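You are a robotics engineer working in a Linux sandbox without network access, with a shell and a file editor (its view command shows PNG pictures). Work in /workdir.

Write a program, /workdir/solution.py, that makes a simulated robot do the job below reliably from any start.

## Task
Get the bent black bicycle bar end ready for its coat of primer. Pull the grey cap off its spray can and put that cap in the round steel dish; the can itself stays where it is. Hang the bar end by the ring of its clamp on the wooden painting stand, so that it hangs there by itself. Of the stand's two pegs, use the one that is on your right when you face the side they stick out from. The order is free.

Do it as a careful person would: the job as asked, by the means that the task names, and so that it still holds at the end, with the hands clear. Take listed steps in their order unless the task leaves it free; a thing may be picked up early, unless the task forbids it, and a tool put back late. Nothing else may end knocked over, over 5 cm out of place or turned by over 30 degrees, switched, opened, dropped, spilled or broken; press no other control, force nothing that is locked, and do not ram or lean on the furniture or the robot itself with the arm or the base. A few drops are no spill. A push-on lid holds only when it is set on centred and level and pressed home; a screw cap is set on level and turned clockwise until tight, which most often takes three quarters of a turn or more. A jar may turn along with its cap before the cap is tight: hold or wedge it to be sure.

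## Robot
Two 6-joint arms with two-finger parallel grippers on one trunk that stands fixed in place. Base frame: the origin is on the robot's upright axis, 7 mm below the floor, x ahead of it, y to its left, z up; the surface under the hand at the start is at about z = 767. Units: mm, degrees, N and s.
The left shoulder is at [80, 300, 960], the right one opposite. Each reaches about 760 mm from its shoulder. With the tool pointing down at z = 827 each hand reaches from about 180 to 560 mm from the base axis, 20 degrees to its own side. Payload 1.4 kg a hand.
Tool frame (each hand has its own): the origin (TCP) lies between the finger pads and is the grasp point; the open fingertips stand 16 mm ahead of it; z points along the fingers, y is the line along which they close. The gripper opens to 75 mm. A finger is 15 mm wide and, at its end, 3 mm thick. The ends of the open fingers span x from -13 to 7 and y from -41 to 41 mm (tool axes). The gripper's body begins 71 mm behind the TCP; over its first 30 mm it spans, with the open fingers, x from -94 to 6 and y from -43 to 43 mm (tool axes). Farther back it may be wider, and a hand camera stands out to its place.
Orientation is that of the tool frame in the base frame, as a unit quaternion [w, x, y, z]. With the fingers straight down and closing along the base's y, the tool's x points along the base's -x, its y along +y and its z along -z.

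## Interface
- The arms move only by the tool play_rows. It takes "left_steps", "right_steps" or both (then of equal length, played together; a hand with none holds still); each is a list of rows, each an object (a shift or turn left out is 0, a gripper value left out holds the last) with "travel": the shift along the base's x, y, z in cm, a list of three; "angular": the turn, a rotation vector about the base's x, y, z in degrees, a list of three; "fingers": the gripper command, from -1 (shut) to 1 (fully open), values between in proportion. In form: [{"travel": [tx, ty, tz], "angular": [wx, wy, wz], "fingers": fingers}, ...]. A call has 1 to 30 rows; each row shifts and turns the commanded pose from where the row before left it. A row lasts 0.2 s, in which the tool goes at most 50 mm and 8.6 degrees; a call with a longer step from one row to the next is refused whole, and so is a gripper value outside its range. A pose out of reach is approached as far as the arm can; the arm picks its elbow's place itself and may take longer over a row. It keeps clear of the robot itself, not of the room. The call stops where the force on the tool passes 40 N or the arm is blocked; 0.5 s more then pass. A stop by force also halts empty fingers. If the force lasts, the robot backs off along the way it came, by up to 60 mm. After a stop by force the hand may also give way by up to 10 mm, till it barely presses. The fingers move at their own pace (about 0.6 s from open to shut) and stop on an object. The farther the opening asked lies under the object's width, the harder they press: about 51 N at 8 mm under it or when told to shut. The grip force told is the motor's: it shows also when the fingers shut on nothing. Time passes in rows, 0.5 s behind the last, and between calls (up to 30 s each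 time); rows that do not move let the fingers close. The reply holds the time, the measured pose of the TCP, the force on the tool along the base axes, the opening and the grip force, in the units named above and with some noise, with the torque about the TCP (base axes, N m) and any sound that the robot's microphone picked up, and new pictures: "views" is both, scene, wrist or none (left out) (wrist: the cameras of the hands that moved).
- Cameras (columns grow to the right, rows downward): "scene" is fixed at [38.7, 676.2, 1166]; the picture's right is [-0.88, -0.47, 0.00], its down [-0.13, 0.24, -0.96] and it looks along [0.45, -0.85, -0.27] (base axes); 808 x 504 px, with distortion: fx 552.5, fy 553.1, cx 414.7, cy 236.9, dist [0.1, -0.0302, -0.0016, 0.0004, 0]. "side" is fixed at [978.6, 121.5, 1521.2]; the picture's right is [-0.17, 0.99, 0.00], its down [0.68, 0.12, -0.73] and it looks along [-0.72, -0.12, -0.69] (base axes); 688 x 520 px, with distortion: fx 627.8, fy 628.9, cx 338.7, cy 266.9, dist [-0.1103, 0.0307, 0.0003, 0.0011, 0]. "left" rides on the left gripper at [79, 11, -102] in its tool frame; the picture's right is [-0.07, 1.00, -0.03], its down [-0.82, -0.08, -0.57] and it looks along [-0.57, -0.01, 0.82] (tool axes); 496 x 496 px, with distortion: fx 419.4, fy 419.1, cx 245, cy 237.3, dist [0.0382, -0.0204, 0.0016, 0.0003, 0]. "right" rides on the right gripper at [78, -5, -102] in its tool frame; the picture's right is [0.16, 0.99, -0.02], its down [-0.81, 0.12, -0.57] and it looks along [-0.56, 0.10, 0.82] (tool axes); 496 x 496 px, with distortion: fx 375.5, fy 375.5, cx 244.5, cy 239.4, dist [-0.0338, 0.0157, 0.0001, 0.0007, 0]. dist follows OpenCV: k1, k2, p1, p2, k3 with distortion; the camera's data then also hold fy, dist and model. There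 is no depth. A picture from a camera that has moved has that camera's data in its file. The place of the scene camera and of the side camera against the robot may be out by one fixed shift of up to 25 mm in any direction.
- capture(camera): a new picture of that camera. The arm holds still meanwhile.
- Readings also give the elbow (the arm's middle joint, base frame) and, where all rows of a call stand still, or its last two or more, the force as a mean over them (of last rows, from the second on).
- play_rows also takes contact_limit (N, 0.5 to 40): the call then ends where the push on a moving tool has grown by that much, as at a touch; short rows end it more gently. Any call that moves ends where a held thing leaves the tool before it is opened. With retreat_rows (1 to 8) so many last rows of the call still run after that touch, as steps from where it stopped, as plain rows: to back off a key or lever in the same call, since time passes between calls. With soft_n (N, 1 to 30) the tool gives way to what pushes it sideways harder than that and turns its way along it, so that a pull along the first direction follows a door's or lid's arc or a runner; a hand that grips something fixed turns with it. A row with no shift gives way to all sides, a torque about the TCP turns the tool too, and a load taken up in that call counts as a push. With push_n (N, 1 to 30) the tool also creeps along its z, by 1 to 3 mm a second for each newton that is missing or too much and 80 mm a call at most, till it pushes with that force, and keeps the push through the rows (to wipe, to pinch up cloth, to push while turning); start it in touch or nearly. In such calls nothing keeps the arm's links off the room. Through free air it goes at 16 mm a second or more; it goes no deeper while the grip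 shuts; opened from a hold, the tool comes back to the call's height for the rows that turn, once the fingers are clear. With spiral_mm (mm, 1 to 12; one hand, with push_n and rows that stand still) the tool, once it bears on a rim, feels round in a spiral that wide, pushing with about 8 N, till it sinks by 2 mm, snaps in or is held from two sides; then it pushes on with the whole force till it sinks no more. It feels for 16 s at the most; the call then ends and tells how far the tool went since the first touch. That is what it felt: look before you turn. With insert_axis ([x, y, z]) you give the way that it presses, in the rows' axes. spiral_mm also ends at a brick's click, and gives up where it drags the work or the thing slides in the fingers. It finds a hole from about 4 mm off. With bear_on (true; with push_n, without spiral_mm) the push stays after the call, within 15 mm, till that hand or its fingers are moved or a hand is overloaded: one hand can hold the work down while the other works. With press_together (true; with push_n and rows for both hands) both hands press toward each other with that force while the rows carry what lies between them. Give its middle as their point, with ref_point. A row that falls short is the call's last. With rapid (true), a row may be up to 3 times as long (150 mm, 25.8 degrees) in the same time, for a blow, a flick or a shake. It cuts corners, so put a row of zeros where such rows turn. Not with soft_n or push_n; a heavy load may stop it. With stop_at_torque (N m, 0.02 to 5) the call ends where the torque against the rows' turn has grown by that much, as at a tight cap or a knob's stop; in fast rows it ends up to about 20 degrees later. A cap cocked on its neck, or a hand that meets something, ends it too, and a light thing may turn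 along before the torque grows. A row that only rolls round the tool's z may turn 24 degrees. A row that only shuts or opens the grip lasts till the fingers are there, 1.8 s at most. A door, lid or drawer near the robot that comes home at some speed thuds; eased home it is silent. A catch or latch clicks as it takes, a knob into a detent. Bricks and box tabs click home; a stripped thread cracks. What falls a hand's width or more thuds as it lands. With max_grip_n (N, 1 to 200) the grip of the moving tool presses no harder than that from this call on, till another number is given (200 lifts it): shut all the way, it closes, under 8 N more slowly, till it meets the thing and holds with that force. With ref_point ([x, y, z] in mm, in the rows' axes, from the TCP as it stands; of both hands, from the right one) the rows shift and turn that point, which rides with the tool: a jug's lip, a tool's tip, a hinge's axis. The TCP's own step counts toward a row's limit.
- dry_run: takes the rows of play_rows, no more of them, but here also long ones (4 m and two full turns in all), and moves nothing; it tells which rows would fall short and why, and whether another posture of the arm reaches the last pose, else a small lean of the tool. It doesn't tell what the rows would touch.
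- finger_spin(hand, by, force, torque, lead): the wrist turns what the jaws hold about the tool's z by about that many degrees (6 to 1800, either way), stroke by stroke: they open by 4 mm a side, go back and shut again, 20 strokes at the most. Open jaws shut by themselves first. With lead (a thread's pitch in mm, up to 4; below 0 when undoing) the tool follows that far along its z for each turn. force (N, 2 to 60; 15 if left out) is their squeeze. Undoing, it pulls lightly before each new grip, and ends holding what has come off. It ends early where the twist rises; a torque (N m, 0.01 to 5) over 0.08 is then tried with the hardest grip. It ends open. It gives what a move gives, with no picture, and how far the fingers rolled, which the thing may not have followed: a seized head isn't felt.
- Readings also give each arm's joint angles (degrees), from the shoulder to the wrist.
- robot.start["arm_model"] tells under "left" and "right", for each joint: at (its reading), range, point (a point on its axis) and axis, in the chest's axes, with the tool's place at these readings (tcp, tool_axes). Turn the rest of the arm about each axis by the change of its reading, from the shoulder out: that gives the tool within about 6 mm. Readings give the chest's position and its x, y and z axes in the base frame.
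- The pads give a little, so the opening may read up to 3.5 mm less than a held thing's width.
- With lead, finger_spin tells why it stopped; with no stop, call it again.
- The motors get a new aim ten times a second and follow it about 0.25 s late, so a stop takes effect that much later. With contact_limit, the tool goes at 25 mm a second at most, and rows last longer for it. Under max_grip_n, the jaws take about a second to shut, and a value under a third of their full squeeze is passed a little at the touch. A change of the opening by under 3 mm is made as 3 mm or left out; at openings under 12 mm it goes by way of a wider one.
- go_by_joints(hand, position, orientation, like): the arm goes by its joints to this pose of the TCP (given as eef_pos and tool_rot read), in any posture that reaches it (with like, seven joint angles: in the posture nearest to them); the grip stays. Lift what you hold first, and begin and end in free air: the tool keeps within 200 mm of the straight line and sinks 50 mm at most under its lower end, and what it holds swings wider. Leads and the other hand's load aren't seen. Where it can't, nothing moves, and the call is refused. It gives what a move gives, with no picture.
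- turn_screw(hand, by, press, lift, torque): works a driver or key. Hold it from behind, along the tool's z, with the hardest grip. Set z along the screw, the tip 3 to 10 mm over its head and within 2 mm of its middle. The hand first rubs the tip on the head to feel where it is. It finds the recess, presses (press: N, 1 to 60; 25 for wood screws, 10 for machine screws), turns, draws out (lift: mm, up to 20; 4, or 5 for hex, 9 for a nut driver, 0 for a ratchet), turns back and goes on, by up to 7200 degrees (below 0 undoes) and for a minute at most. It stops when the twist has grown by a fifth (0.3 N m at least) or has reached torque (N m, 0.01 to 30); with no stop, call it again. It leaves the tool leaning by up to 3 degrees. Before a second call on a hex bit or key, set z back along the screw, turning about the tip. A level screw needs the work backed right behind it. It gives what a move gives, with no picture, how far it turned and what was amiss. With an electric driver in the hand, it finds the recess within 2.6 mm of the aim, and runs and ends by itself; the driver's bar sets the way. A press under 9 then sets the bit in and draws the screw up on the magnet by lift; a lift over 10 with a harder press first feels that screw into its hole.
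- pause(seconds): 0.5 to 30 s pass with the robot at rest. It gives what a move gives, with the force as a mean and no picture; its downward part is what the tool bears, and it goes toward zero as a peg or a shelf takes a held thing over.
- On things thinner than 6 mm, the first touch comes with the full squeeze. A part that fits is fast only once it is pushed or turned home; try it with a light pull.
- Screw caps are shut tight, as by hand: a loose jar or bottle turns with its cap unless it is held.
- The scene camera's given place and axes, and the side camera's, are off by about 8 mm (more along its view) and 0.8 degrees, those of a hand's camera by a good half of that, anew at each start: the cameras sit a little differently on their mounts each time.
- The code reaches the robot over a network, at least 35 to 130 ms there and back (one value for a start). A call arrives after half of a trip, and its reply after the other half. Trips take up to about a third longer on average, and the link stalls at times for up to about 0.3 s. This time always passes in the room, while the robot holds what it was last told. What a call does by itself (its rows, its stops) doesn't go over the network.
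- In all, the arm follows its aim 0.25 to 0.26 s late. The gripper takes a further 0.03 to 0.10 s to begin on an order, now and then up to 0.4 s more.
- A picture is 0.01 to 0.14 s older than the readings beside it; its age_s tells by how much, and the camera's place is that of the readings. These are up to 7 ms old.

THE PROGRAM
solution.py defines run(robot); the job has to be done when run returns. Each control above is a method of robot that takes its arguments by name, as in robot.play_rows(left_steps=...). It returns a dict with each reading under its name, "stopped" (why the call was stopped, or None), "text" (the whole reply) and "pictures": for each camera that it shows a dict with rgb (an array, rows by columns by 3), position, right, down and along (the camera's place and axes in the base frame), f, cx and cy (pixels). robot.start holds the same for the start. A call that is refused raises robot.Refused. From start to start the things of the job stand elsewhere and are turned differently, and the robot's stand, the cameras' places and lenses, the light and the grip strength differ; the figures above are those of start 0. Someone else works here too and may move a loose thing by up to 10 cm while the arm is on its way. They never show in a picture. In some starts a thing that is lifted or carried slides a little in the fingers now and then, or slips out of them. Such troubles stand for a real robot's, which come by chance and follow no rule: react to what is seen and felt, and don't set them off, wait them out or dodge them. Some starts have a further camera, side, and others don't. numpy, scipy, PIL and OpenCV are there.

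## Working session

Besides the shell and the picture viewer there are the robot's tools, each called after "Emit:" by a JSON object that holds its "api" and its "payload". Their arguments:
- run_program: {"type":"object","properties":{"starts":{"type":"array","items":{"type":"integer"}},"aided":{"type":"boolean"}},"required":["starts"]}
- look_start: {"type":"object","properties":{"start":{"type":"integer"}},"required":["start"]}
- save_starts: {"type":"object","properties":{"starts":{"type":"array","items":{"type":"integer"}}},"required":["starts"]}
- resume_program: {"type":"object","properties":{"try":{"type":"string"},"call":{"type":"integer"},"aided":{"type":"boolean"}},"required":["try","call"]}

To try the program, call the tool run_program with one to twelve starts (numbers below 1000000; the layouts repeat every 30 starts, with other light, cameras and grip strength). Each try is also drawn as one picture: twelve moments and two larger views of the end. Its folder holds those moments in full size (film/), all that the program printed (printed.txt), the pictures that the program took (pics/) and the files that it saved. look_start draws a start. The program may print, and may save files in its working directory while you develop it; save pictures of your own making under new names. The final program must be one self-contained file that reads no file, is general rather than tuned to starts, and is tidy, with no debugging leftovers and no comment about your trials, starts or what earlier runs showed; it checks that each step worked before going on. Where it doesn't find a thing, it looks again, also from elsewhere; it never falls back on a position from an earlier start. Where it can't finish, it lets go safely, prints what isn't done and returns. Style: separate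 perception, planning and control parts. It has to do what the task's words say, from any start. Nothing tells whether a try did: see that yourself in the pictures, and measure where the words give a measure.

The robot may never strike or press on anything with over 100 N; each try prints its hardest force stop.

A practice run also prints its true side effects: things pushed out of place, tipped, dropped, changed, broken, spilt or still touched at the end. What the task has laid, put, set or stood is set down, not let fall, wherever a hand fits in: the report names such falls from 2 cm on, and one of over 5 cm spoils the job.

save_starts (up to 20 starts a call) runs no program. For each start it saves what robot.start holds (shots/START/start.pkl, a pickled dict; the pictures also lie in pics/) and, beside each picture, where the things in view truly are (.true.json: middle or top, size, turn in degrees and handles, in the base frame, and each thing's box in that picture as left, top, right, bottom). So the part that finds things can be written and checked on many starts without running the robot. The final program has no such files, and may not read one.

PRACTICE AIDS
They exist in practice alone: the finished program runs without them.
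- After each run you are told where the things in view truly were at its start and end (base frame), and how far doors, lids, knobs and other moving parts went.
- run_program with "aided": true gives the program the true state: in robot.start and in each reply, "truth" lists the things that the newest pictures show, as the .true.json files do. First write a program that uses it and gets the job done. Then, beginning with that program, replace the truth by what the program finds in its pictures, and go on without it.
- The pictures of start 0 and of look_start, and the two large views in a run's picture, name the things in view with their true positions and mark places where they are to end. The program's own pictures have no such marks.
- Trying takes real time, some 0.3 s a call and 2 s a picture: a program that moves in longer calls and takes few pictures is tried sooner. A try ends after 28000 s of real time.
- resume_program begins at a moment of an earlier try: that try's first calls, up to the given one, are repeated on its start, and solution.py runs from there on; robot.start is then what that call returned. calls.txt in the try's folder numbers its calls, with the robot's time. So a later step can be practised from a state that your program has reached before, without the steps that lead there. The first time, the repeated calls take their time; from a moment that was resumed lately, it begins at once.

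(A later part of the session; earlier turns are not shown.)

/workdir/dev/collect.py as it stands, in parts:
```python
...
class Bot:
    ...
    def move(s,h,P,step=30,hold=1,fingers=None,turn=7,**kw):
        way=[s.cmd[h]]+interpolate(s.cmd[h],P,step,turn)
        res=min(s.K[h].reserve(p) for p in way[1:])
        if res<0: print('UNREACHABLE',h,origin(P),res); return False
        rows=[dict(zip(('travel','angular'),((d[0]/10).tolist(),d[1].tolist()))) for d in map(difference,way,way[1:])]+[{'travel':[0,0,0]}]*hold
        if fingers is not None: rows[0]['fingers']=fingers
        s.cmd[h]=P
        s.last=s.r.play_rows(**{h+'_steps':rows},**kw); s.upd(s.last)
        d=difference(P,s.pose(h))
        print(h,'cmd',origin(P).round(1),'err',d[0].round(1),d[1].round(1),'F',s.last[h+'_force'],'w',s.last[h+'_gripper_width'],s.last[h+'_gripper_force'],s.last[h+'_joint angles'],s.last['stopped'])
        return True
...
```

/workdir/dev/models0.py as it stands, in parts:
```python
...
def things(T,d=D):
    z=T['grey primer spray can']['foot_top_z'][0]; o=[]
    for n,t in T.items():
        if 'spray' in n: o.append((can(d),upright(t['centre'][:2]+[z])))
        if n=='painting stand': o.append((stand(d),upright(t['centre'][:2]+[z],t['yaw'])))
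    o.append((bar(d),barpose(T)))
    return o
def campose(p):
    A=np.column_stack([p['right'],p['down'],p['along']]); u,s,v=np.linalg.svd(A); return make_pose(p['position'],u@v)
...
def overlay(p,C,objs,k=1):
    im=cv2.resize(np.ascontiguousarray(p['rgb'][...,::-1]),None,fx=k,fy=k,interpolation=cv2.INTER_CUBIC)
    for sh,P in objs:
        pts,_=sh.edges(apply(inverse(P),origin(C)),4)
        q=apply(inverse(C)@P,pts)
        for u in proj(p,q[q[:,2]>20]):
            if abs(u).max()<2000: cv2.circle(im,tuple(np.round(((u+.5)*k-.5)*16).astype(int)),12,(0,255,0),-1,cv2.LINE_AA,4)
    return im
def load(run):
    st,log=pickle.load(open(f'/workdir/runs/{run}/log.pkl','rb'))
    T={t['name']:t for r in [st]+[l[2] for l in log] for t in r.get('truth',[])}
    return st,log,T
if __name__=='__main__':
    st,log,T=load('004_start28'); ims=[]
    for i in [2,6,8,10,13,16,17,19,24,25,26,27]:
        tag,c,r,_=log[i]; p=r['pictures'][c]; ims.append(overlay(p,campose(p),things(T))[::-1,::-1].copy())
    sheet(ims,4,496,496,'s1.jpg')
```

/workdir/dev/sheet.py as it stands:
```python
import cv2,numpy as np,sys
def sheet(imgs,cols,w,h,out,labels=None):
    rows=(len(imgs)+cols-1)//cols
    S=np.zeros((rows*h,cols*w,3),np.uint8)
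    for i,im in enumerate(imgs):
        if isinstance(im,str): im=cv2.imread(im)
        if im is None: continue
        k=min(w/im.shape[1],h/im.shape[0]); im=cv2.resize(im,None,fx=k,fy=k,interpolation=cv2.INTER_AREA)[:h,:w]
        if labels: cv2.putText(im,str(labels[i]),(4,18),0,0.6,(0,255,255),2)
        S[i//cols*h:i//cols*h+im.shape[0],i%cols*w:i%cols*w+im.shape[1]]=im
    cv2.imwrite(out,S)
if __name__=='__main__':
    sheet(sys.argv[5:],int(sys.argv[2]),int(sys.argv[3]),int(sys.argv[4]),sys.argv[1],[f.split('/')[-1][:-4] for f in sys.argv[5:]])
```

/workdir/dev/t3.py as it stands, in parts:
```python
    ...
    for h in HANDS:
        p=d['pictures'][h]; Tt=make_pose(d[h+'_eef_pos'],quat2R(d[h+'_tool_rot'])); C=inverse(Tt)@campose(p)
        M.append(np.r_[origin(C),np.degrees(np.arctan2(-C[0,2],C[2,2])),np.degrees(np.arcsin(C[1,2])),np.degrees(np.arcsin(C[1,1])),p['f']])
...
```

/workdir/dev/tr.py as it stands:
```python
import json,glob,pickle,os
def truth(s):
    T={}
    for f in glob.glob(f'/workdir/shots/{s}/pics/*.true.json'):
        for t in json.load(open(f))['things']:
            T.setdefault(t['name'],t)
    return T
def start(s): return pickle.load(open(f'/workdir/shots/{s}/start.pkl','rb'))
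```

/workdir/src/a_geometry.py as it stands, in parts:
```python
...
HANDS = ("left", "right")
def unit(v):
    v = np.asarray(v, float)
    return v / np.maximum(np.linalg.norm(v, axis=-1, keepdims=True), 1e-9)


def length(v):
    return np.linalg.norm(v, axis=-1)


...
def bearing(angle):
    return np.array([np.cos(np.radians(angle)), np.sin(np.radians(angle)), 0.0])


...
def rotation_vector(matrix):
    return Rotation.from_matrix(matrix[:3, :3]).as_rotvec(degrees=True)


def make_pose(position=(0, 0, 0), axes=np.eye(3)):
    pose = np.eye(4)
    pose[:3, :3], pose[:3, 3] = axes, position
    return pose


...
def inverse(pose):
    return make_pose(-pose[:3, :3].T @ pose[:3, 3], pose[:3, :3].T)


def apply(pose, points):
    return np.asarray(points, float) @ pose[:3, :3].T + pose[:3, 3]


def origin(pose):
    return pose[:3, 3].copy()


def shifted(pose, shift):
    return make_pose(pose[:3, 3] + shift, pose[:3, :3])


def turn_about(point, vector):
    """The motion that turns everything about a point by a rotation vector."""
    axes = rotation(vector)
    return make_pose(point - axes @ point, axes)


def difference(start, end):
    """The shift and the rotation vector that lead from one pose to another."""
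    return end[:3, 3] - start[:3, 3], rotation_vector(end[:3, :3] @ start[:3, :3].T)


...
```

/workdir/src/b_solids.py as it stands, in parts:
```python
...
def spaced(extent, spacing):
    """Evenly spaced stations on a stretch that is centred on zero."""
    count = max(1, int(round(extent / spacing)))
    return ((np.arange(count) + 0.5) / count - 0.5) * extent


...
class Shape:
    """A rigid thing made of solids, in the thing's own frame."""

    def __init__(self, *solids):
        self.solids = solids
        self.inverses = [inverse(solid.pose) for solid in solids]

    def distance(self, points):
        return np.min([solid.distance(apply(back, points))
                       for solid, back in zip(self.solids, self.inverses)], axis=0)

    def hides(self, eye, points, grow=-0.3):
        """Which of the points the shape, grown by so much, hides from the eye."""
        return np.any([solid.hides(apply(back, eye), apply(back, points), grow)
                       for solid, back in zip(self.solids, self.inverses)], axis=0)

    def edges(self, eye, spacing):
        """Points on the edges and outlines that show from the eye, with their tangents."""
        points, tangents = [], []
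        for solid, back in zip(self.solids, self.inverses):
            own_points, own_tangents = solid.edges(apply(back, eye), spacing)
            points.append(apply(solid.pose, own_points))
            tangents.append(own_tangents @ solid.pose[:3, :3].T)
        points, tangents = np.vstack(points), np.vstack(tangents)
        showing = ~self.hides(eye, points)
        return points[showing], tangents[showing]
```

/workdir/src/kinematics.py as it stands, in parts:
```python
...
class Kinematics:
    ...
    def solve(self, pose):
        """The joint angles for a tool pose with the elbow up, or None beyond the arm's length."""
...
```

View /workdir/dev/s1.jpg

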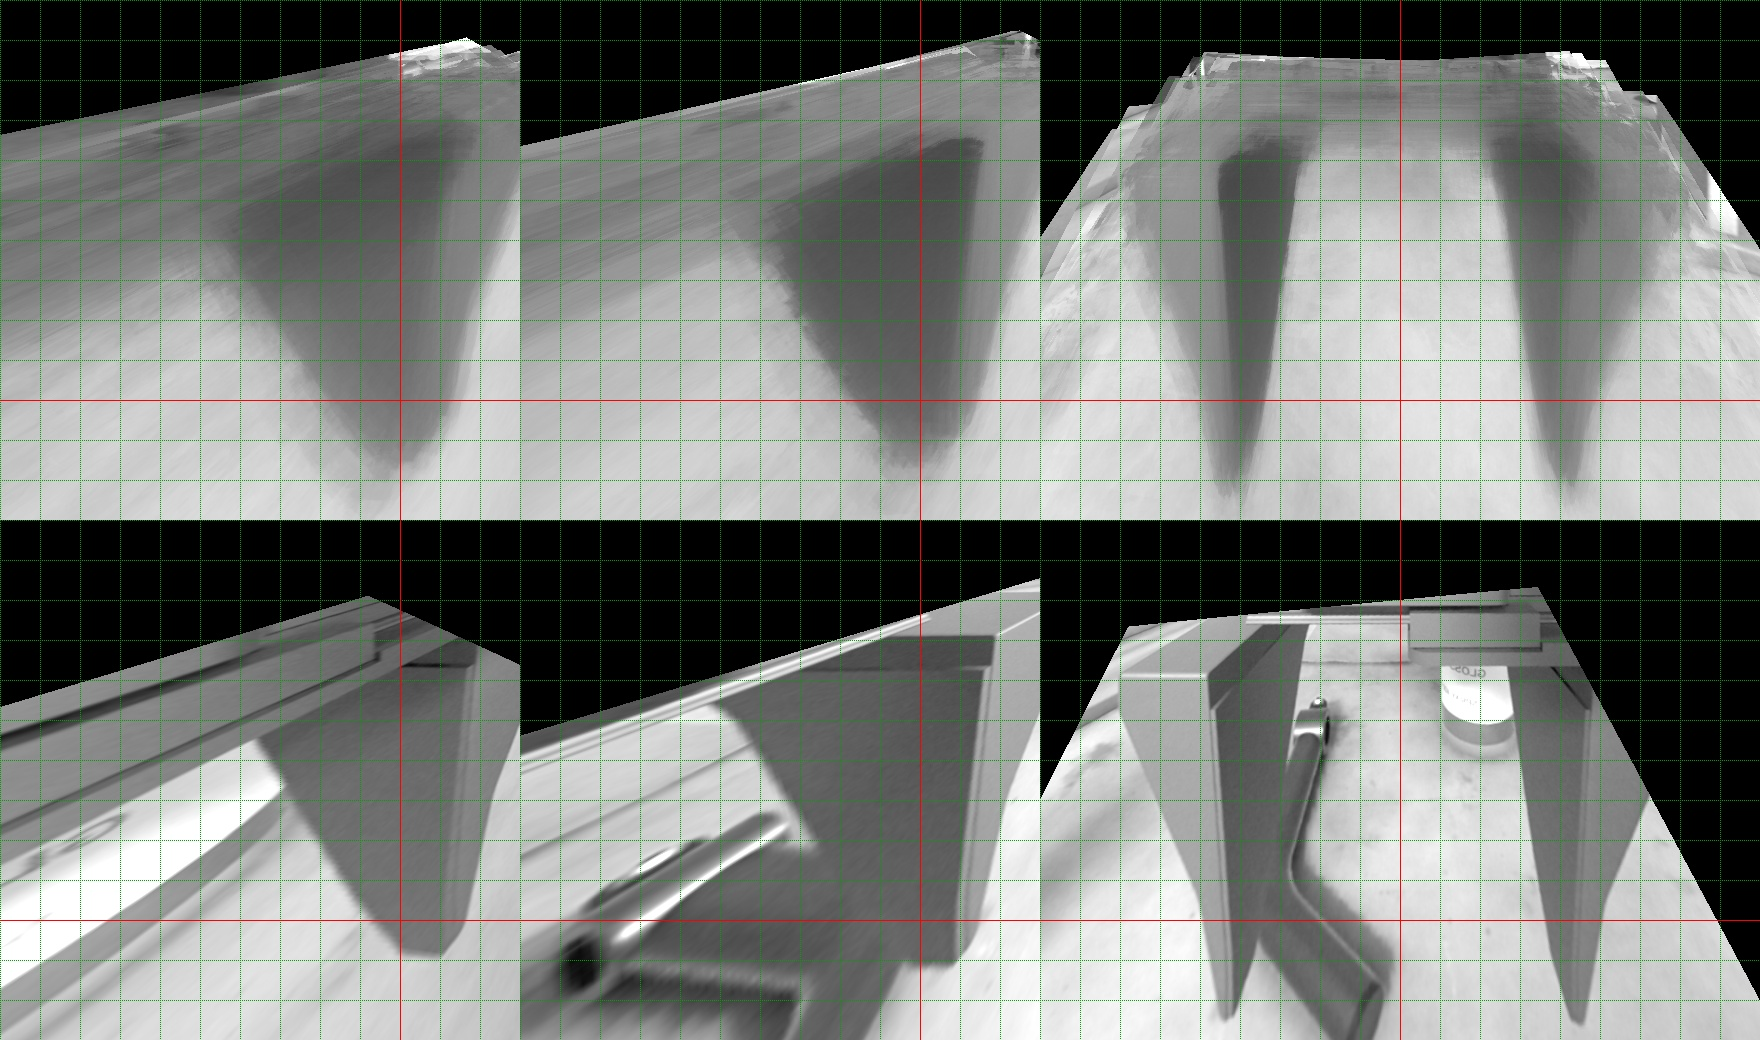

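```bash
cd /workdir/src && cat > d_view.py <<'E'
from c_things import *

# ======================================================================================
# Perception: pictures, and the fitting of shapes to the edges in them.
# ======================================================================================


def sample(image, pixels):
    """The image's values at fractional pixels."""
    flat = np.asarray(pixels, np.float32).reshape(-1, pixels.shape[-2], 2)
    values = cv2.remap(image, flat, None, cv2.INTER_LINEAR, borderMode=cv2.BORDER_REPLICATE)
    return values.reshape(pixels.shape[:-1] + image.shape[2:])


class View:
    """A picture freed of distortion, with its camera's pose and its edges."""

    DIRECTIONS = 12
    HALF_EDGE = 0.015  # the relative change per pixel that counts as half an edge
    TONES = np.float32([[0.33, 0.34, 0.33], [0.7, 0.0, -0.7], [-0.4, 0.8, -0.4]])

    def __init__(self, picture, pose):
        self.pose, self.eye = pose, origin(pose)
        self.focal = np.array([picture["f"], picture.get("fy", picture["f"])], float)
        self.centre = np.array([picture["cx"], picture["cy"]], float)
        lens = np.array([[self.focal[0], 0, self.centre[0]], [0, self.focal[1], self.centre[1]], Z])
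        rgb = np.float32(picture["rgb"])
        self.size = np.array(rgb.shape[1::-1])
        source = cv2.initUndistortRectifyMap(lens, np.array(picture.get("dist", [0.0] * 5), float),
                                             None, lens, tuple(self.size), cv2.CV_32FC2)[0]
        self.rgb = cv2.remap(rgb, source, None, cv2.INTER_CUBIC, borderMode=cv2.BORDER_REPLICATE)
        self.clear = ((source > 2) & (source < self.size - 3)).all(axis=2)
        self.clear[[0, -1]] = self.clear[:, [0, -1]] = False
        smooth = cv2.GaussianBlur(self.rgb, None, 0.9)
        level = cv2.GaussianBlur(self.rgb, None, 5.0) + 12.0
        self.slopes = [(cv2.Scharr(smooth, cv2.CV_32F, *order) / 32 / level) @ self.TONES.T
                       for order in ((1, 0), (0, 1))]
        self.maps = {}

    def pixels(self, local):
        """Where points that are given in the camera's frame show."""
        return local[..., :2] / np.maximum(local[..., 2:], 1e-3) * self.focal + self.centre

    def project(self, points):
        return self.pixels(apply(inverse(self.pose), points))

    def shows(self, pixels):
        column, row = np.moveaxis(np.clip(np.rint(pixels), 0, self.size - 1).astype(int), -1, 0)
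        return self.clear[row, column]

    def cover(self, corners, margin):
        """Marks what the convex body with these corners hides as not to be seen."""
        hull = cv2.convexHull(np.clip(self.project(corners), -1e4, 1e4).astype(np.int32))
        mask = cv2.fillConvexPoly(np.zeros(self.clear.shape, np.uint8), hull, 1)
        self.clear &= cv2.polylines(mask, [hull], True, 1, 2 * margin + 1) == 0
        self.maps = {}

    def colours(self, points):
        pixels = self.project(points)
        return sample(self.rgb, pixels)[self.shows(pixels)]

    def outline(self, shape, local, spacing):
        """The shape's edge points at a pose in the camera's frame, their pixels and normals."""
        points, tangents = shape.edges(origin(inverse(local)), spacing)
        pixels = self.pixels(apply(local, points))
        along = unit(self.pixels(apply(local, points + tangents * 0.1)) - pixels)
        return points, pixels, along[:, ::-1] * [-1, 1]

    def direction_bins(self, normals):
        angles = np.arctan2(normals[:, 1], normals[:, 0])
        return np.rint(angles / np.pi * self.DIRECTIONS).astype(int) % self.DIRECTIONS

    def edge_map(self, slack):
        """For each direction and pixel: how surely (0 to 1) such an edge is within slack pixels."""
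        if slack not in self.maps:
            across, down = self.slopes
            xx, xy, yy = (cv2.GaussianBlur((a * b).sum(axis=2), None, 1.2)
                          for a, b in ((across, across), (across, down), (down, down)))
            disc = cv2.getStructuringElement(cv2.MORPH_ELLIPSE, (2 * slack + 1,) * 2)
            layers = []
            for angle in np.arange(self.DIRECTIONS) * 180.0 / self.DIRECTIONS:
                cos, sin = np.float32(bearing(angle)[:2])
                square = cos * cos * xx + 2 * cos * sin * xy + sin * sin * yy
                strength = np.sqrt(np.maximum(square - 4 * (xx + yy - square), 0)) * self.clear
                layer = cv2.dilate(strength / (strength + self.HALF_EDGE), disc)
                layers.append(cv2.GaussianBlur(layer, None, 0.3 + slack / 2))
            self.maps[slack] = np.array(layers)
        return self.maps[slack]

    def nearest_edges(self, pixels, normals, reach):
        """The offset along each normal to the likeliest edge, and that edge's sureness."""
        steps = np.arange(-2 * reach - 1, 2 * reach + 2) / 2
        lines = pixels[:, None] + steps[:, None] * normals[:, None]
        beside = (normals[:, ::-1] * [-1, 1])[:, None]
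        across, down = (np.mean([sample(slope, lines + k * beside) for k in (-2, 0, 2)], axis=0)
                        for slope in self.slopes)
        cos, sin = normals[:, 0, None, None], normals[:, 1, None, None]
        strength = length(across * cos + down * sin)
        aligned = np.maximum(strength - 1.5 * length(down * cos - across * sin), 0)[:, 1:-1]
        before, here, after = strength[:, :-2], strength[:, 1:-1], strength[:, 2:]
        peaks = aligned * ((here >= before) & (here > after) & self.shows(lines[:, 1:-1]))
        best = np.argmax(np.sqrt(peaks) * np.exp(-(steps[1:-1] / reach) ** 2), axis=1)
        before, here, after, peak = (a[np.arange(len(best)), best] for a in (before, here, after, peaks))
        fraction = np.clip((after - before) / np.maximum(2 * here - before - after, 1e-9), -1, 1)
        return steps[1:-1][best] + fraction / 4, peak / (peak + self.HALF_EDGE)


@dataclass
class Match:
    """How well a shape's edges agree with a picture."""
    pose: np.ndarray
    support: float  # 0 to 1: how surely the edges in view are met by edges in the picture
    seen: float     # the share of the shape's edges that is in view


def agreement(view, shape, pose):
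    _, pixels, normals = view.outline(shape, inverse(view.pose) @ pose, shape.spacing)
    seen = view.shows(pixels)
    if seen.sum() < 8:
        return Match(pose, 0.0, 0.0)
    offsets, sureness = view.nearest_edges(pixels[seen], normals[seen], 3)
    return Match(pose, float(np.mean(sureness * np.exp(-(offsets / 2.0) ** 2))), float(seen.mean()))


def fit_edges(sightings, count, reaches, ties=lambda unknowns: []):
    """Finds the unknowns, each of unit spread about zero, that lay shapes onto pictures' edges.

    sightings(unknowns) lists (view, shape, matrix from the shape's frame to the base frame);
    ties(unknowns) lists further misfits of unit spread; reaches are the search widths in pixels.
    """
    unknowns = np.zeros(count)
    for reach in reaches:
        targets, sureness = [], []
        for view, shape, pose in sightings(unknowns):
            points, pixels, normals = view.outline(shape, inverse(view.pose) @ pose, shape.spacing)
            offsets, sure = view.nearest_edges(pixels, normals, reach)
            keep = (sure > 0.1) & view.shows(pixels)
            targets.append((points[keep], normals[keep], ((pixels * normals).sum(axis=1) + offsets)[keep]))
            sureness.append(sure[keep])
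        sureness = np.concatenate(sureness)

        def misfits(values):
            gaps = [(view.project(apply(pose, points)) * normals).sum(axis=1) - levels
                    for (view, _, pose), (points, normals, levels) in zip(sightings(values), targets)]
            return np.concatenate(gaps + [values, ties(values)])

        current = misfits(unknowns)
        slopes = np.array([misfits(unknowns + nudge) - current for nudge in np.eye(count) * 1e-3]).T / 1e-3
        step, weights = np.zeros(count), np.ones(len(current))
        for width in np.array([1.0, 0.6, 0.4, 0.3, 0.3]) * reach:
            gaps = (current + slopes @ step)[:len(sureness)]
            weights[:len(sureness)] = 0.4 * sureness / (1 + (gaps / width) ** 2) ** 2
            weighted = slopes.T * weights
            step = -np.linalg.solve(weighted @ slopes, weighted @ current)
        unknowns = unknowns + step
    return unknowns


def nudged(pose, pivot, values):
    """The pose turned about a point of its own frame by values[3:] and shifted by values[:3]."""
    return shifted(turn_about(apply(pose, pivot), values[3:]) @ pose, values[:3])
E
cat > c_things.py <<'E'
from b_solids import *
E
python3 - <<'E'
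s=open('b_solids.py').read()
s=s.replace('''    """A rigid thing made of solids, in the thing's own frame."""

    def __init__(self, *solids):
        self.solids = solids
''','''    """A rigid thing made of solids, in its own frame; its edges are sampled at a spacing."""

    def __init__(self, *solids, spacing=4.0):
        self.solids, self.spacing = solids, spacing
        self.middle = np.mean([origin(solid.pose) for solid in solids], axis=0)
''')
open('b_solids.py','w').write(s)
E
cd ../dev && cat > fitfingers.py <<'E'
from models0 import *
from d_view import *
from scipy.optimize import least_squares
def quat2R(q): return Rotation.from_quat([q[1],q[2],q[3],q[0]]).as_matrix()
V0=np.array([[13,22,-55],[7,6.5,-8],[3,3,16],[-6,0,16],[-12,0,5],[-42,0,-40.]])
class Fing:
    spacing=2
    def __init__(s,V,w=75): s.V=V;s.w=w
    def edges(s,eye,sp):
        P=[];T=[]
        for side in(1,-1):
            V=(s.V+Y*s.w/2)*[1,side,1]
            for a,b,n in zip(V,V[1:],(14,12,3,5,16)):
                t=spaced(1,1/n)+.5; P.append(a+np.outer(t,b-a)); T.append(np.tile(unit(b-a),(n,1)))
        return np.vstack(P),np.vstack(T)
if __name__=='__main__':
  data=[]
  for s in range(40):
    d=start(s)
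    for h in HANDS:
        p=d['pictures'][h]; Tt=make_pose(d[h+'_eef_pos'],quat2R(d[h+'_tool_rot'])); v=View(p,inverse(Tt)@campose(p))
        pts,px,n=v.outline(Fing(V0),inverse(v.pose),2); b=v.direction_bins(n)
        g=np.array(list(itertools.product(np.arange(-12,12.1,1.5),repeat=3)))
        u=np.clip(np.rint(v.project(pts+g[:,None])),0,495).astype(int)
        sc=v.edge_map(3)[b,u[...,1],u[...,0]].mean(1); v.maps={}
        data.append([v,make_pose(g[sc.argmax()]),p])
  V=V0.copy()
  free=np.ones((6,3),bool); free[3:,1]=0; free[0,2]=free[5,2]=0
  for it in range(6):
    obs=[]
    for D_ in data:
        v,P,p=D_; P=make_pose(origin(P)) ; sg=np.array([4,4,4,.4,.4,.4]); F=Fing(V)
        f=lambda x:[(v,F,nudged(P,[0,0,0],x*sg))]
        P=f(fit_edges(f,6,(8,5,3) if it<3 else (4,3,2)))[0][2]; D_[1]=P
        m=agreement(v,F,P); pts,px,n=v.outline(F,inverse(v.pose)@P,2); o,su=v.nearest_edges(px,n,7 if it<2 else 3)
        obs.append((m.support,v,P,n,(px*n).sum(1)+o,su*v.shows(px)))
    sup=np.array([o[0] for o in obs]); good=[o for o in obs if o[0]>np.percentile(sup,20)]
    nf=free.sum()
    def res(x):
        W=V.copy(); W[free]+=x[:nf]; pts=Fing(W).edges(0,0)[0]; r=[(W-V0)[free]/4]
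        for (s_,v,P,n,l,su),y in zip(good,x[nf:].reshape(-1,6)):
            Q=nudged(P,[0,0,0],y); r+=[((v.project(apply(Q,pts))*n).sum(1)-l)*su*.7,(apply(Q,v.eye)-v.eye)/3,rotation_vector(Q)/.4]
        return np.concatenate(r)
    import scipy.sparse as sp
    S=sp.lil_matrix((nf+106*len(good),nf+6*len(good))); S[:,:nf]=1
    for i in range(len(good)): S[nf+106*i:nf+106*(i+1),nf+6*i:nf+6*i+6]=1
    x=least_squares(res,np.zeros(S.shape[1]),jac_sparsity=S,loss='soft_l1',max_nfev=15,x_scale='jac').x; V[free]+=x[:nf]
    E_=np.array([np.r_[apply(o[2],o[1].eye)-o[1].eye,rotation_vector(o[2])] for o in good])
    print(np.percentile(sup,[0,10,50,90])*100,V.ravel(),E_.mean(0),E_.std(0),abs(E_).max(0))
  ims=[]
  for i in list(np.argsort(sup)[[0,3,10,20,40,70]]):
    v,P,p=data[i]; ims.append(overlay(p,v.pose,[(Fing(V),P)])[::-1,::-1].copy())
  sheet(ims,3,496,496,'s1.jpg')
E
time python3 fitfingers.py
```

```text
[32.4 50.6 55.4 58.1] [ 12.6  18.5 -55.   11.3   6.2 -21.1 -11.9   9.4  40.4  -5.6   0.   13.  -10.7   0.    9.5 -42.5   0.  -40. ] [-1.9 -0.5 -0.3 -0.   0.1  0. ] [3.9 2.6 4.3 0.1 0.  0.1] [12.8  7.6  9.4  0.4  0.2  0.2]
[40.1 65.1 71.3 76.1] [ 12.5  18.9 -55.    9.8   5.7 -16.2  -3.3   5.7  33.   -4.6   0.   14.9 -12.5   0.    7.5 -43.7   0.  -40. ] [-0.4 -0.6  1.2  0.  -0.1  0. ] [3.3 2.3 4.4 0.4 0.1 0.1] [10.2  6.6 10.3  0.9  0.4  0.3]
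[42.8 69.5 75.9 79.8] [ 12.5  18.9 -55.   10.    5.8 -16.9   2.6   3.4  25.5  -3.9   0.   15.2 -14.3   0.    4.6 -43.2   0.  -40. ] [-0.1 -0.4 -0.2  0.   0.1 -0. ] [3.3 2.3 4.5 0.4 0.1 0.2] [10.2  5.1  9.5  0.9  0.4  0.4]
[43.2 72.4 80.1 83.6] [ 12.7  18.8 -55.    9.5   5.9 -15.8   6.4   1.8  20.6  -4.1   0.   15.2 -15.6   0.    2.8 -43.2   0.  -40. ] [ 0.  -0.4  0.3  0.   0.  -0. ] [3.3 2.4 4.5 0.3 0.1 0.2] [10.4  6.8  9.6  0.9  0.3  0.3]
[43.6 75.1 81.3 84.8] [ 13.   18.6 -55.    9.6   5.9 -15.7   6.9   1.6  20.   -4.    0.   15.  -15.9   0.    1.9 -42.9   0.  -40. ] [ 0.1 -0.3  0.1  0.  -0.  -0. ] [3.3 2.4 4.4 0.3 0.2 0.2] [10.4  6.8  9.4  0.8  0.4  0.3]
[43.2 75.6 81.4 84.9] [ 12.9  18.6 -55.    9.5   5.9 -15.9   6.8   1.6  19.9  -4.2   0.   14.8 -16.2   0.    1.6 -42.9   0.  -40. ] [-0.1 -0.4  0.2  0.  -0.  -0. ] [3.3 2.4 4.4 0.3 0.2 0.2] [10.6  6.8  9.6  0.8  0.4  0.3]
real	0m19.575s
user	0m19.136s
sys	0m0.792s
```

View /workdir/dev/s1.jpg

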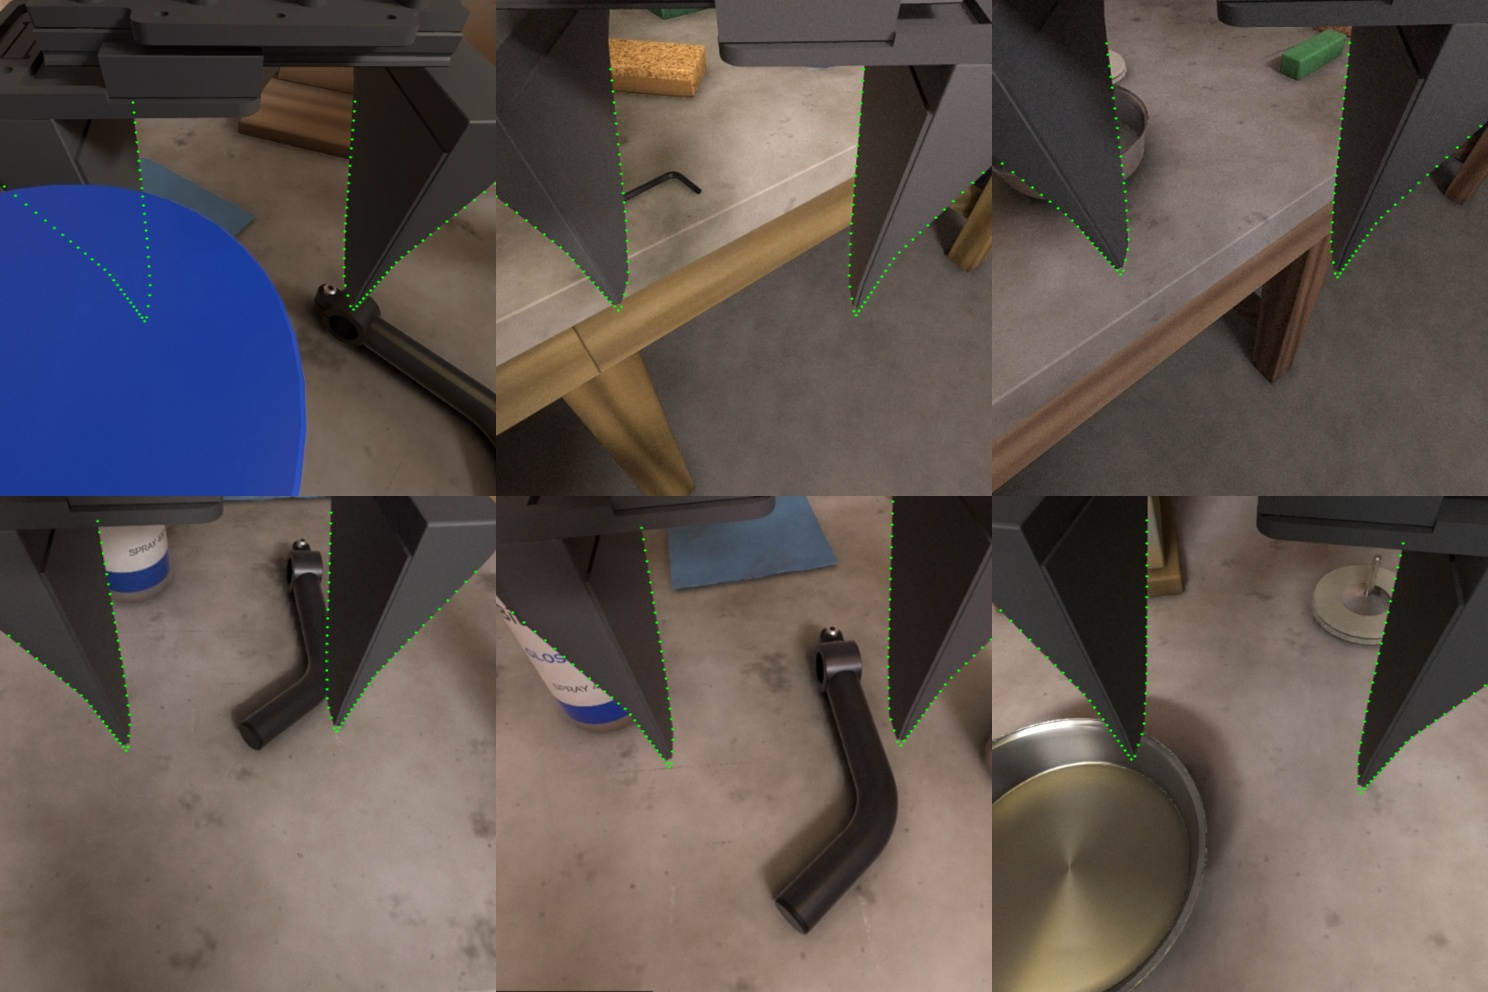

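```bash
cd /workdir/dev && cat > fitdims.py <<'E'
from fitfingers import *
import scipy.sparse as sp
V=np.array([[13,18.6,-55],[9.5,5.9,-16],[6.5,2.1,16],[-4,0,15.5],[-16,0,1.8],[-43,0,-40.]])
def toolpose(d,h): return make_pose(d[h+'_eef_pos'],quat2R(d[h+'_tool_rot']))
def calib(pics,M):
    vs=[View(p,M) for p in pics];F=Fing(V)
    pts,px,n=vs[0].outline(F,inverse(M),2); b=vs[0].direction_bins(n)
    g=np.array(list(itertools.product(np.arange(-12,12.1,1.5),repeat=3)))
    u=np.clip(np.rint(vs[0].project(pts+g[:,None])),0,495).astype(int)
    sc=sum(v.edge_map(3)[b,u[...,1],u[...,0]].mean(1) for v in vs); P=make_pose(g[sc.argmax()])
    sg=np.array([4,4,4,.2,.2,.2]);f=lambda x:[(v,F,nudged(P,[0,0,0],x*sg)) for v in vs]
    P=f(fit_edges(f,6,(8,5,3,2)))[0][2]
    return inverse(P)@M
def handview(p,Tt,M,w=75):
    v=View(p,Tt@M)
    for side in(1,-1):
        v.cover(apply(Tt,(np.vstack([V,[[-60,0,-66],[14,22,-70]]])+Y*w/2)*[1,side,1]),4)
    v.cover(apply(Tt,list(itertools.product((-90,8),(-95,95),(-63,-85)))),4)
    v.cover(apply(Tt,list(itertools.product((0,8),(-95,95),(-63,-110)))),4)
    return v
def coarse(v,sh,P,r=30,st=4):
    pts,px,n=v.outline(sh,inverse(v.pose)@P,8); k=v.shows(px)&(apply(inverse(v.pose)@P,pts)[:,2]>30)
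    return apply(P,pts[k]),px[k],n[k]
if __name__=='__main__':
  data=[]
  for run in ['004_start28','004_start11','004_start4','004_start17']:
    st,log,T=load(run)
    for h in HANDS:
        M=calib([l[2]['pictures'][h] for l in log if l[1]==h][:3],inverse(toolpose(st,h))@campose(st['pictures'][h]))
        for i,(tag,c,r,rd) in enumerate(log):
            if c!=h: continue
            Tt=toolpose(rd,h); v=handview(r['pictures'][c],Tt,M); objs=things(T)
            W,px,n=map(np.vstack,zip(*[coarse(v,*o) for o in objs]))
            if len(W)<50: continue
            b=v.direction_bins(n); g=np.array(list(itertools.product(np.arange(-4,4.1,.5),np.arange(-4,4.1,.5),np.arange(-3,3.1,1.5))))
            Es=[turn_about(v.eye,v.pose[:3,:3]@x) for x in g]
            u=np.clip(np.rint(v.project(np.array([apply(E,W) for E in Es]))),0,495).astype(int)
            sc=v.edge_map(2)[b,u[...,1],u[...,0]].mean(1); v.maps={}; v.rgb=None
            data.append(dict(run=run,h=h,i=i,v=v,T=T,Tt=Tt,E=Es[sc.argmax()],p=r['pictures'][c],q=rd[h+'_joint angles'],n=len(W)))
  d=dict(D); keys=[k for k in d if k not in('can_top','top','peg_x','seam')]
  for it in range(7):
    reach=[8,6,5,4,3,3,3][it]
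    for o in data:
        v=o['v'];objs=things(o['T'],d);sg=np.array([5,5,5,2,2,2.]);E0=o['E']
        f=lambda x:[(v,sh,nudged(E0,v.eye,x*sg)@P) for sh,P in objs]
        o['E']=nudged(E0,v.eye,sg*fit_edges(f,6,(reach,reach)))
    # linearised dims: nearest-point displacement along normals
    H=np.zeros((len(keys),)*2);gr=np.zeros(len(keys))
    from scipy.spatial import cKDTree
    for o in data:
        v=o['v'];objs=things(o['T'],d);Js=[];rs=[];ws=[]
        alts=[things(o['T'],{**d,k:d[k]+.05}) for k in keys]
        for j,(sh,P) in enumerate(objs):
            L=inverse(v.pose)@o['E']@P; pts,px,n=v.outline(sh,L,3); k=v.shows(px)
            if k.sum()<5: continue
            pts,px,n=pts[k],px[k],n[k]; off,su=v.nearest_edges(px,n,reach); J=[]
            for a in alts:
                p2,px2,_=v.outline(a[j][0],L,3); dd,ii=cKDTree(p2).query(pts); J.append(((px2[ii]-px)*n).sum(1)/.05*(dd<.3))
            for e in np.eye(6): J.append(((v.project(apply(nudged(o['E'],v.eye,e*.01)@P,pts))-px)*n).sum(1)/.01)
            Js.append(np.array(J).T);rs.append(off);ws.append(su/(1+(off/(.5*reach))**2)**2)
        J=np.vstack(Js);r=np.concatenate(rs);w=np.concatenate(ws);A=(J.T*w)@J;b=(J.T*w)@r;m=len(keys);o['sup']=w.mean()
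        A[m:,m:]+=np.eye(6)*.1; o['cov']=np.linalg.inv(A[m:,m:]); S=A[:m,m:]@o['cov']; H+=A[:m,:m]-S@A[m:,:m]; gr+=b[:m]-S@b[m:]
    dx=np.linalg.solve(H+np.eye(len(keys)),gr)
    for k,x in zip(keys,dx): d[k]+=x*1.3
  print({k:round(float(x),1) for k,x in d.items()})
  for o in data:
    true=inverse(o['E'])@o['Tt']; s,r=difference(o['Tt'],true)
    if o['n']>110: print(o['run'][4:],o['h'][0],o['i'],o['n'],round(o['sup'],2),s,r)
  pickle.dump([{k:x for k,x in o.items() if k not in('v','p')} for o in data],open('poses.pkl','wb'))
  sheet([overlay(o['p'],inverse(o['E'])@o['v'].pose,things(o['T'],d),1.3)[::-1,::-1].copy() for o in [o for o in data if (o['run'][9:],o['i']) in[('28',6),('28',17),('28',26),('11',8),('11',28),('4',19)]]],3,645,645,'s1.jpg')
E
time python3 fitdims.py
```

```text
{'can_r': 33.1, 'can_top': 201.0, 'l0': 12.0, 'l1': 118.4, 'seam': 156.0, 'base_t': 15.4, 'bw': 128.9, 'b0': 45.7, 'b1': 62.8, 'top': 290.0, 'peg_x': 70.0, 'peg_z': 253.4, 'peg_y': 0.5, 'peg_t': 4.0, 'peg_r': 6.8, 'ring_r': 15.4, 'ring_h': 11.9, 'tube_r': 10.2, 'corner': 111.6, 'bend': 55.4, 'tail': 77.1, 'bend_r': 45.2, 'lug_x': 21.3, 'lug_r': 7.5, 'lug_h': 9.1, 'rise': 0.2}
start28 l 0 178 0.68 [-0.4 -1.4  1.1] [0.7 0.4 1.9]
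start28 l 2 265 0.7 [-0.7 -0.3  1.6] [0.4 0.4 1.7]
start28 l 3 292 0.67 [ 0.1 -0.3  0.8] [ 1.1 -0.1  2. ]
start28 l 4 251 0.49 [-0.1 -0.4 -0.2] [ 1.4 -0.7  2. ]
start28 l 5 358 0.53 [-2.4 -0.9  1.4] [ 1.  -0.1  1.8]
start28 l 6 236 0.65 [-2.3  1.2  2.3] [ 0.4 -0.4  1.9]
start28 l 7 462 0.52 [-3.1  1.5  2.9] [0.7 0.1 1.8]
start28 l 8 263 0.54 [-3.6  3.3  4. ] [0.3 1.  1.4]
start28 l 9 187 0.56 [-5.8  2.5  2.9] [-0.3  0.1  1.7]
start28 l 10 440 0.58 [-3.4  2.5  2.8] [1.  1.  1.6]
start28 l 11 265 0.7 [-1.3  0.2  1.7] [0.2 0.6 1.8]
start28 l 24 143 0.73 [ 0.3 -0.8  1.1] [ 1.6 -0.1  2.1]
start28 l 27 123 0.64 [ 1.2 -9.2 -7.9] [ 1.1 -0.9  4.3]
start28 l 28 134 0.72 [ 0.7 -0.9  0.9] [ 1.5 -0.   2. ]
start28 r 1 132 0.68 [-2.5 -1.9  8.3] [-1.   0.9 -1.5]
start28 r 12 153 0.66 [-1.8 -1.8  8.8] [-0.7  0.8 -1.2]
start28 r 13 349 0.62 [ 0.4 -0.8  0.3] [-1.  -0.1 -1.6]
start28 r 14 273 0.62 [ 0.6  0.7 -0.4] [-1.4 -0.5 -1.6]
start28 r 15 474 0.66 [-0.3  0.5  0.7] [-1.   0.2 -1.5]
start28 r 16 353 0.64 [-0.6 -1.1  1.4] [-0.5 -0.1 -1.7]
start28 r 17 596 0.64 [-0.3  0.2  1. ] [-0.9  0.1 -1.7]
start28 r 18 394 0.68 [-0.8  0.1 -0.1] [-0.3  0.8 -1.5]
start28 r 19 251 0.66 [-2.1 -0.6  1.6] [-0.3  0.2 -1.6]
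start28 r 20 588 0.62 [-2.4  0.5  1.1] [-1.   0.9 -1.6]
start28 r 21 192 0.68 [-1.4 -0.1  3.7] [-0.5  0.7 -1.4]
start11 l 0 192 0.74 [-0.8 -1.7 -2. ] [ 1.3  1.5 -4.1]
start11 l 2 264 0.7 [-1.4 -2.5 -2.3] [ 0.8  1.4 -4.1]
start11 l 3 379 0.68 [ 2.7  2.7 -2.1] [ 1.6  1.  -4.1]
start11 l 4 288 0.67 [ 5.4  5.9 -1. ] [ 2.1  0.5 -4.2]
start11 l 5 294 0.6 [ 1.   3.9 -0.4] [ 2.1  1.1 -4.5]
start11 l 6 303 0.64 [-2.   6.1 -2.1] [ 3.   1.1 -3.9]
start11 l 7 460 0.61 [ 2.2  6.3 -0.6] [ 2.5  0.7 -4.4]
start11 l 8 233 0.58 [ 1.6 -0.7 -0.2] [ 3.5  0.6 -3.1]
start11 l 9 203 0.59 [-1.5  6.4 -3. ] [ 3.8  0.7 -3.4]
start11 l 10 428 0.58 [ 3.3  0.5 -1. ] [ 1.9  0.4 -4. ]
start11 l 11 281 0.69 [-1.2 -1.9 -2. ] [ 1.3  1.4 -4. ]
start11 l 24 126 0.76 [ 0.2 -1.1 -0.4] [ 0.3  1.2 -3.9]
start11 l 27 138 0.7 [ 3.7 -9.9 -9.3] [ 0.4 -0.  -1.7]
start11 l 28 122 0.76 [ 0.4 -1.3 -1.2] [ 0.2  1.1 -4. ]
start11 r 13 284 0.72 [ 1.5 -1.6 -3.4] [-2.1  0.2 -0.8]
start11 r 14 265 0.55 [ 4.2 -4.1 -1.2] [-2.6 -0.4 -0.5]
start11 r 15 293 0.71 [ 0.5 -2.7 -0.5] [-2.2  0.6 -0.4]
start11 r 16 252 0.65 [ 1.5 -4.3 -1.3] [-2.1  0.4 -0.8]
start11 r 17 516 0.65 [ 0.8 -2.5 -1.6] [-2.3  0.4 -0.7]
start11 r 18 319 0.72 [-0.9 -1.1 -3.7] [-1.5  1.3 -1.2]
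start11 r 19 231 0.73 [-2.7 -3.8 -2.5] [-1.8  0.5 -1.3]
start11 r 20 571 0.59 [-1.1 -0.6 -2.5] [-1.6  1.4 -0.6]
start11 r 21 147 0.58 [-1.3  2.9 -6. ] [-1.   1.2 -0.7]
start4 l 0 294 0.72 [-1.2 -1.9 -0.6] [-0.2  0.1  0.6]
start4 l 2 320 0.67 [-1.8 -1.6 -0.6] [-0.4  0.   0.5]
start4 l 3 272 0.71 [-1.5 -1.3 -1.7] [0.2 0.2 0.9]
start4 l 4 282 0.54 [-0.7  1.  -1.3] [0.3 0.5 0.6]
start4 l 5 396 0.61 [-1.3 -1.4 -0.6] [0.  0.4 0.4]
start4 l 6 457 0.54 [-1.4  0.9 -1.2] [-0.4  0.4  0.4]
start4 l 7 530 0.54 [-2.7  0.3 -0.6] [-0.2  0.4  0.3]
start4 l 8 429 0.61 [-1.9  1.8  2.3] [ 0.1  0.8 -0.1]
start4 l 9 304 0.59 [-2.6  3.3  0.7] [-0.2  0.7 -0.2]
start4 l 10 459 0.59 [-3.3 -1.3  0.8] [0.3 0.6 0.5]
start4 l 11 405 0.69 [-1.1 -1.9  0.1] [-0.6  0.4  0.3]
start4 l 24 167 0.73 [-0.6 -1.2 -0.5] [0.1 0.1 0.8]
start4 l 25 126 0.67 [0.9 0.9 1.4] [0.2 1.2 0.8]
start4 l 26 139 0.69 [-0.9 -1.2 -1.1] [-0.   1.   0.4]
start4 l 27 157 0.73 [-0.2 -1.1 -0.5] [0.  0.1 0.9]
start4 r 1 118 0.7 [0.3 1.9 1.7] [ 0.1  0.8 -0.5]
start4 r 12 127 0.71 [-2.6  3.3  0.6] [ 0.3  0.2 -0.8]
start4 r 13 405 0.65 [-1.5  2.  -0.5] [-0.1  0.5 -1. ]
start4 r 14 365 0.61 [-0.9  1.5 -1.4] [-0.6  0.4 -0.9]
start4 r 15 456 0.66 [-1.2  2.5  0.1] [-0.2  0.6 -0.5]
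start4 r 16 413 0.59 [-2.   1.  -0.7] [ 0.4  0.5 -0.8]
start4 r 17 716 0.6 [-3.   2.6  0.2] [-0.1  0.6 -0.6]
start4 r 18 554 0.62 [-4.8  2.3  0.6] [-0.1  0.8 -0.7]
start4 r 19 260 0.65 [-4.8  1.5  1. ] [ 0.3  0.7 -0.8]
start4 r 20 531 0.62 [-3.6  1.9  0.5] [-0.4  0.7 -0.8]
start4 r 21 186 0.67 [-0.7  2.4 -0.3] [ 0.6  0.6 -0.6]
start17 l 0 257 0.7 [ 0.6 -1.  -0.3] [-1.3  0.9 -3.1]
start17 l 2 254 0.68 [-1.2 -1.8 -0.1] [-1.6  0.1 -2.9]
start17 l 3 320 0.69 [-0.8 -0.4 -0.3] [-0.8  1.  -2.7]
start17 l 4 304 0.56 [ 0.9 -0.1 -2.1] [ 0.1  1.3 -2.7]
start17 l 5 378 0.66 [-0.1 -0.4 -0.6] [-0.3  1.1 -3.1]
start17 l 6 451 0.57 [-1.   0.5 -2.3] [ 0.5  1.6 -3.1]
start17 l 7 567 0.6 [-1.2  0.5 -0.7] [-0.   0.7 -3.3]
start17 l 8 428 0.59 [-0.9  0.9  1.5] [ 1.2 -0.1 -3.5]
start17 l 9 321 0.58 [-0.8  2.7 -2.5] [ 1.7  0.9 -3.4]
start17 l 10 467 0.56 [ 0.  -1.6  1. ] [-0.7 -0.6 -2.8]
start17 l 11 330 0.7 [-0.7 -2.3 -0.7] [-1.1  0.1 -3.1]
start17 l 24 150 0.73 [ 0.6  1.2 -0.2] [-1.7  0.4 -2.4]
start17 l 25 132 0.69 [1.8 1.8 0.3] [-1.7  1.2 -2.3]
start17 l 26 149 0.65 [-1.  -1.  -1.5] [-1.1  0.3 -2.2]
start17 l 27 147 0.73 [ 0.5  0.6 -0.2] [-1.8  0.6 -2.5]
start17 r 1 116 0.69 [-1.9  1.5  1. ] [-0.4  1.5  1.1]
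start17 r 12 153 0.7 [-1.3  2.9  2.5] [0.1 1.5 1.3]
start17 r 13 420 0.62 [ 0.7 -2.3 -1.6] [-0.8  1.3  1. ]
start17 r 14 261 0.61 [ 1.  -4.  -2.7] [-1.7  0.8  1.2]
start17 r 15 541 0.59 [-0.8 -1.4 -2. ] [-1.1  1.3  1.4]
start17 r 16 489 0.57 [-1.2 -3.1 -3.7] [-1.6  1.3  1. ]
start17 r 17 757 0.57 [-1.3 -1.6 -2.1] [-1.3  1.2  1.2]
start17 r 18 629 0.59 [-0.5  0.  -5.1] [-1.2  1.2  1.2]
start17 r 19 355 0.57 [-0.9 -3.2 -5.4] [-1.9  1.2  1.1]
start17 r 20 535 0.57 [-1.2  1.6 -2.7] [-0.5  1.2  1.1]
start17 r 21 197 0.67 [-0.6  1.2 -1.1] [0.2 1.4 1.4]
real	1m38.370s
user	1m46.970s
sys	0m0.994s
```

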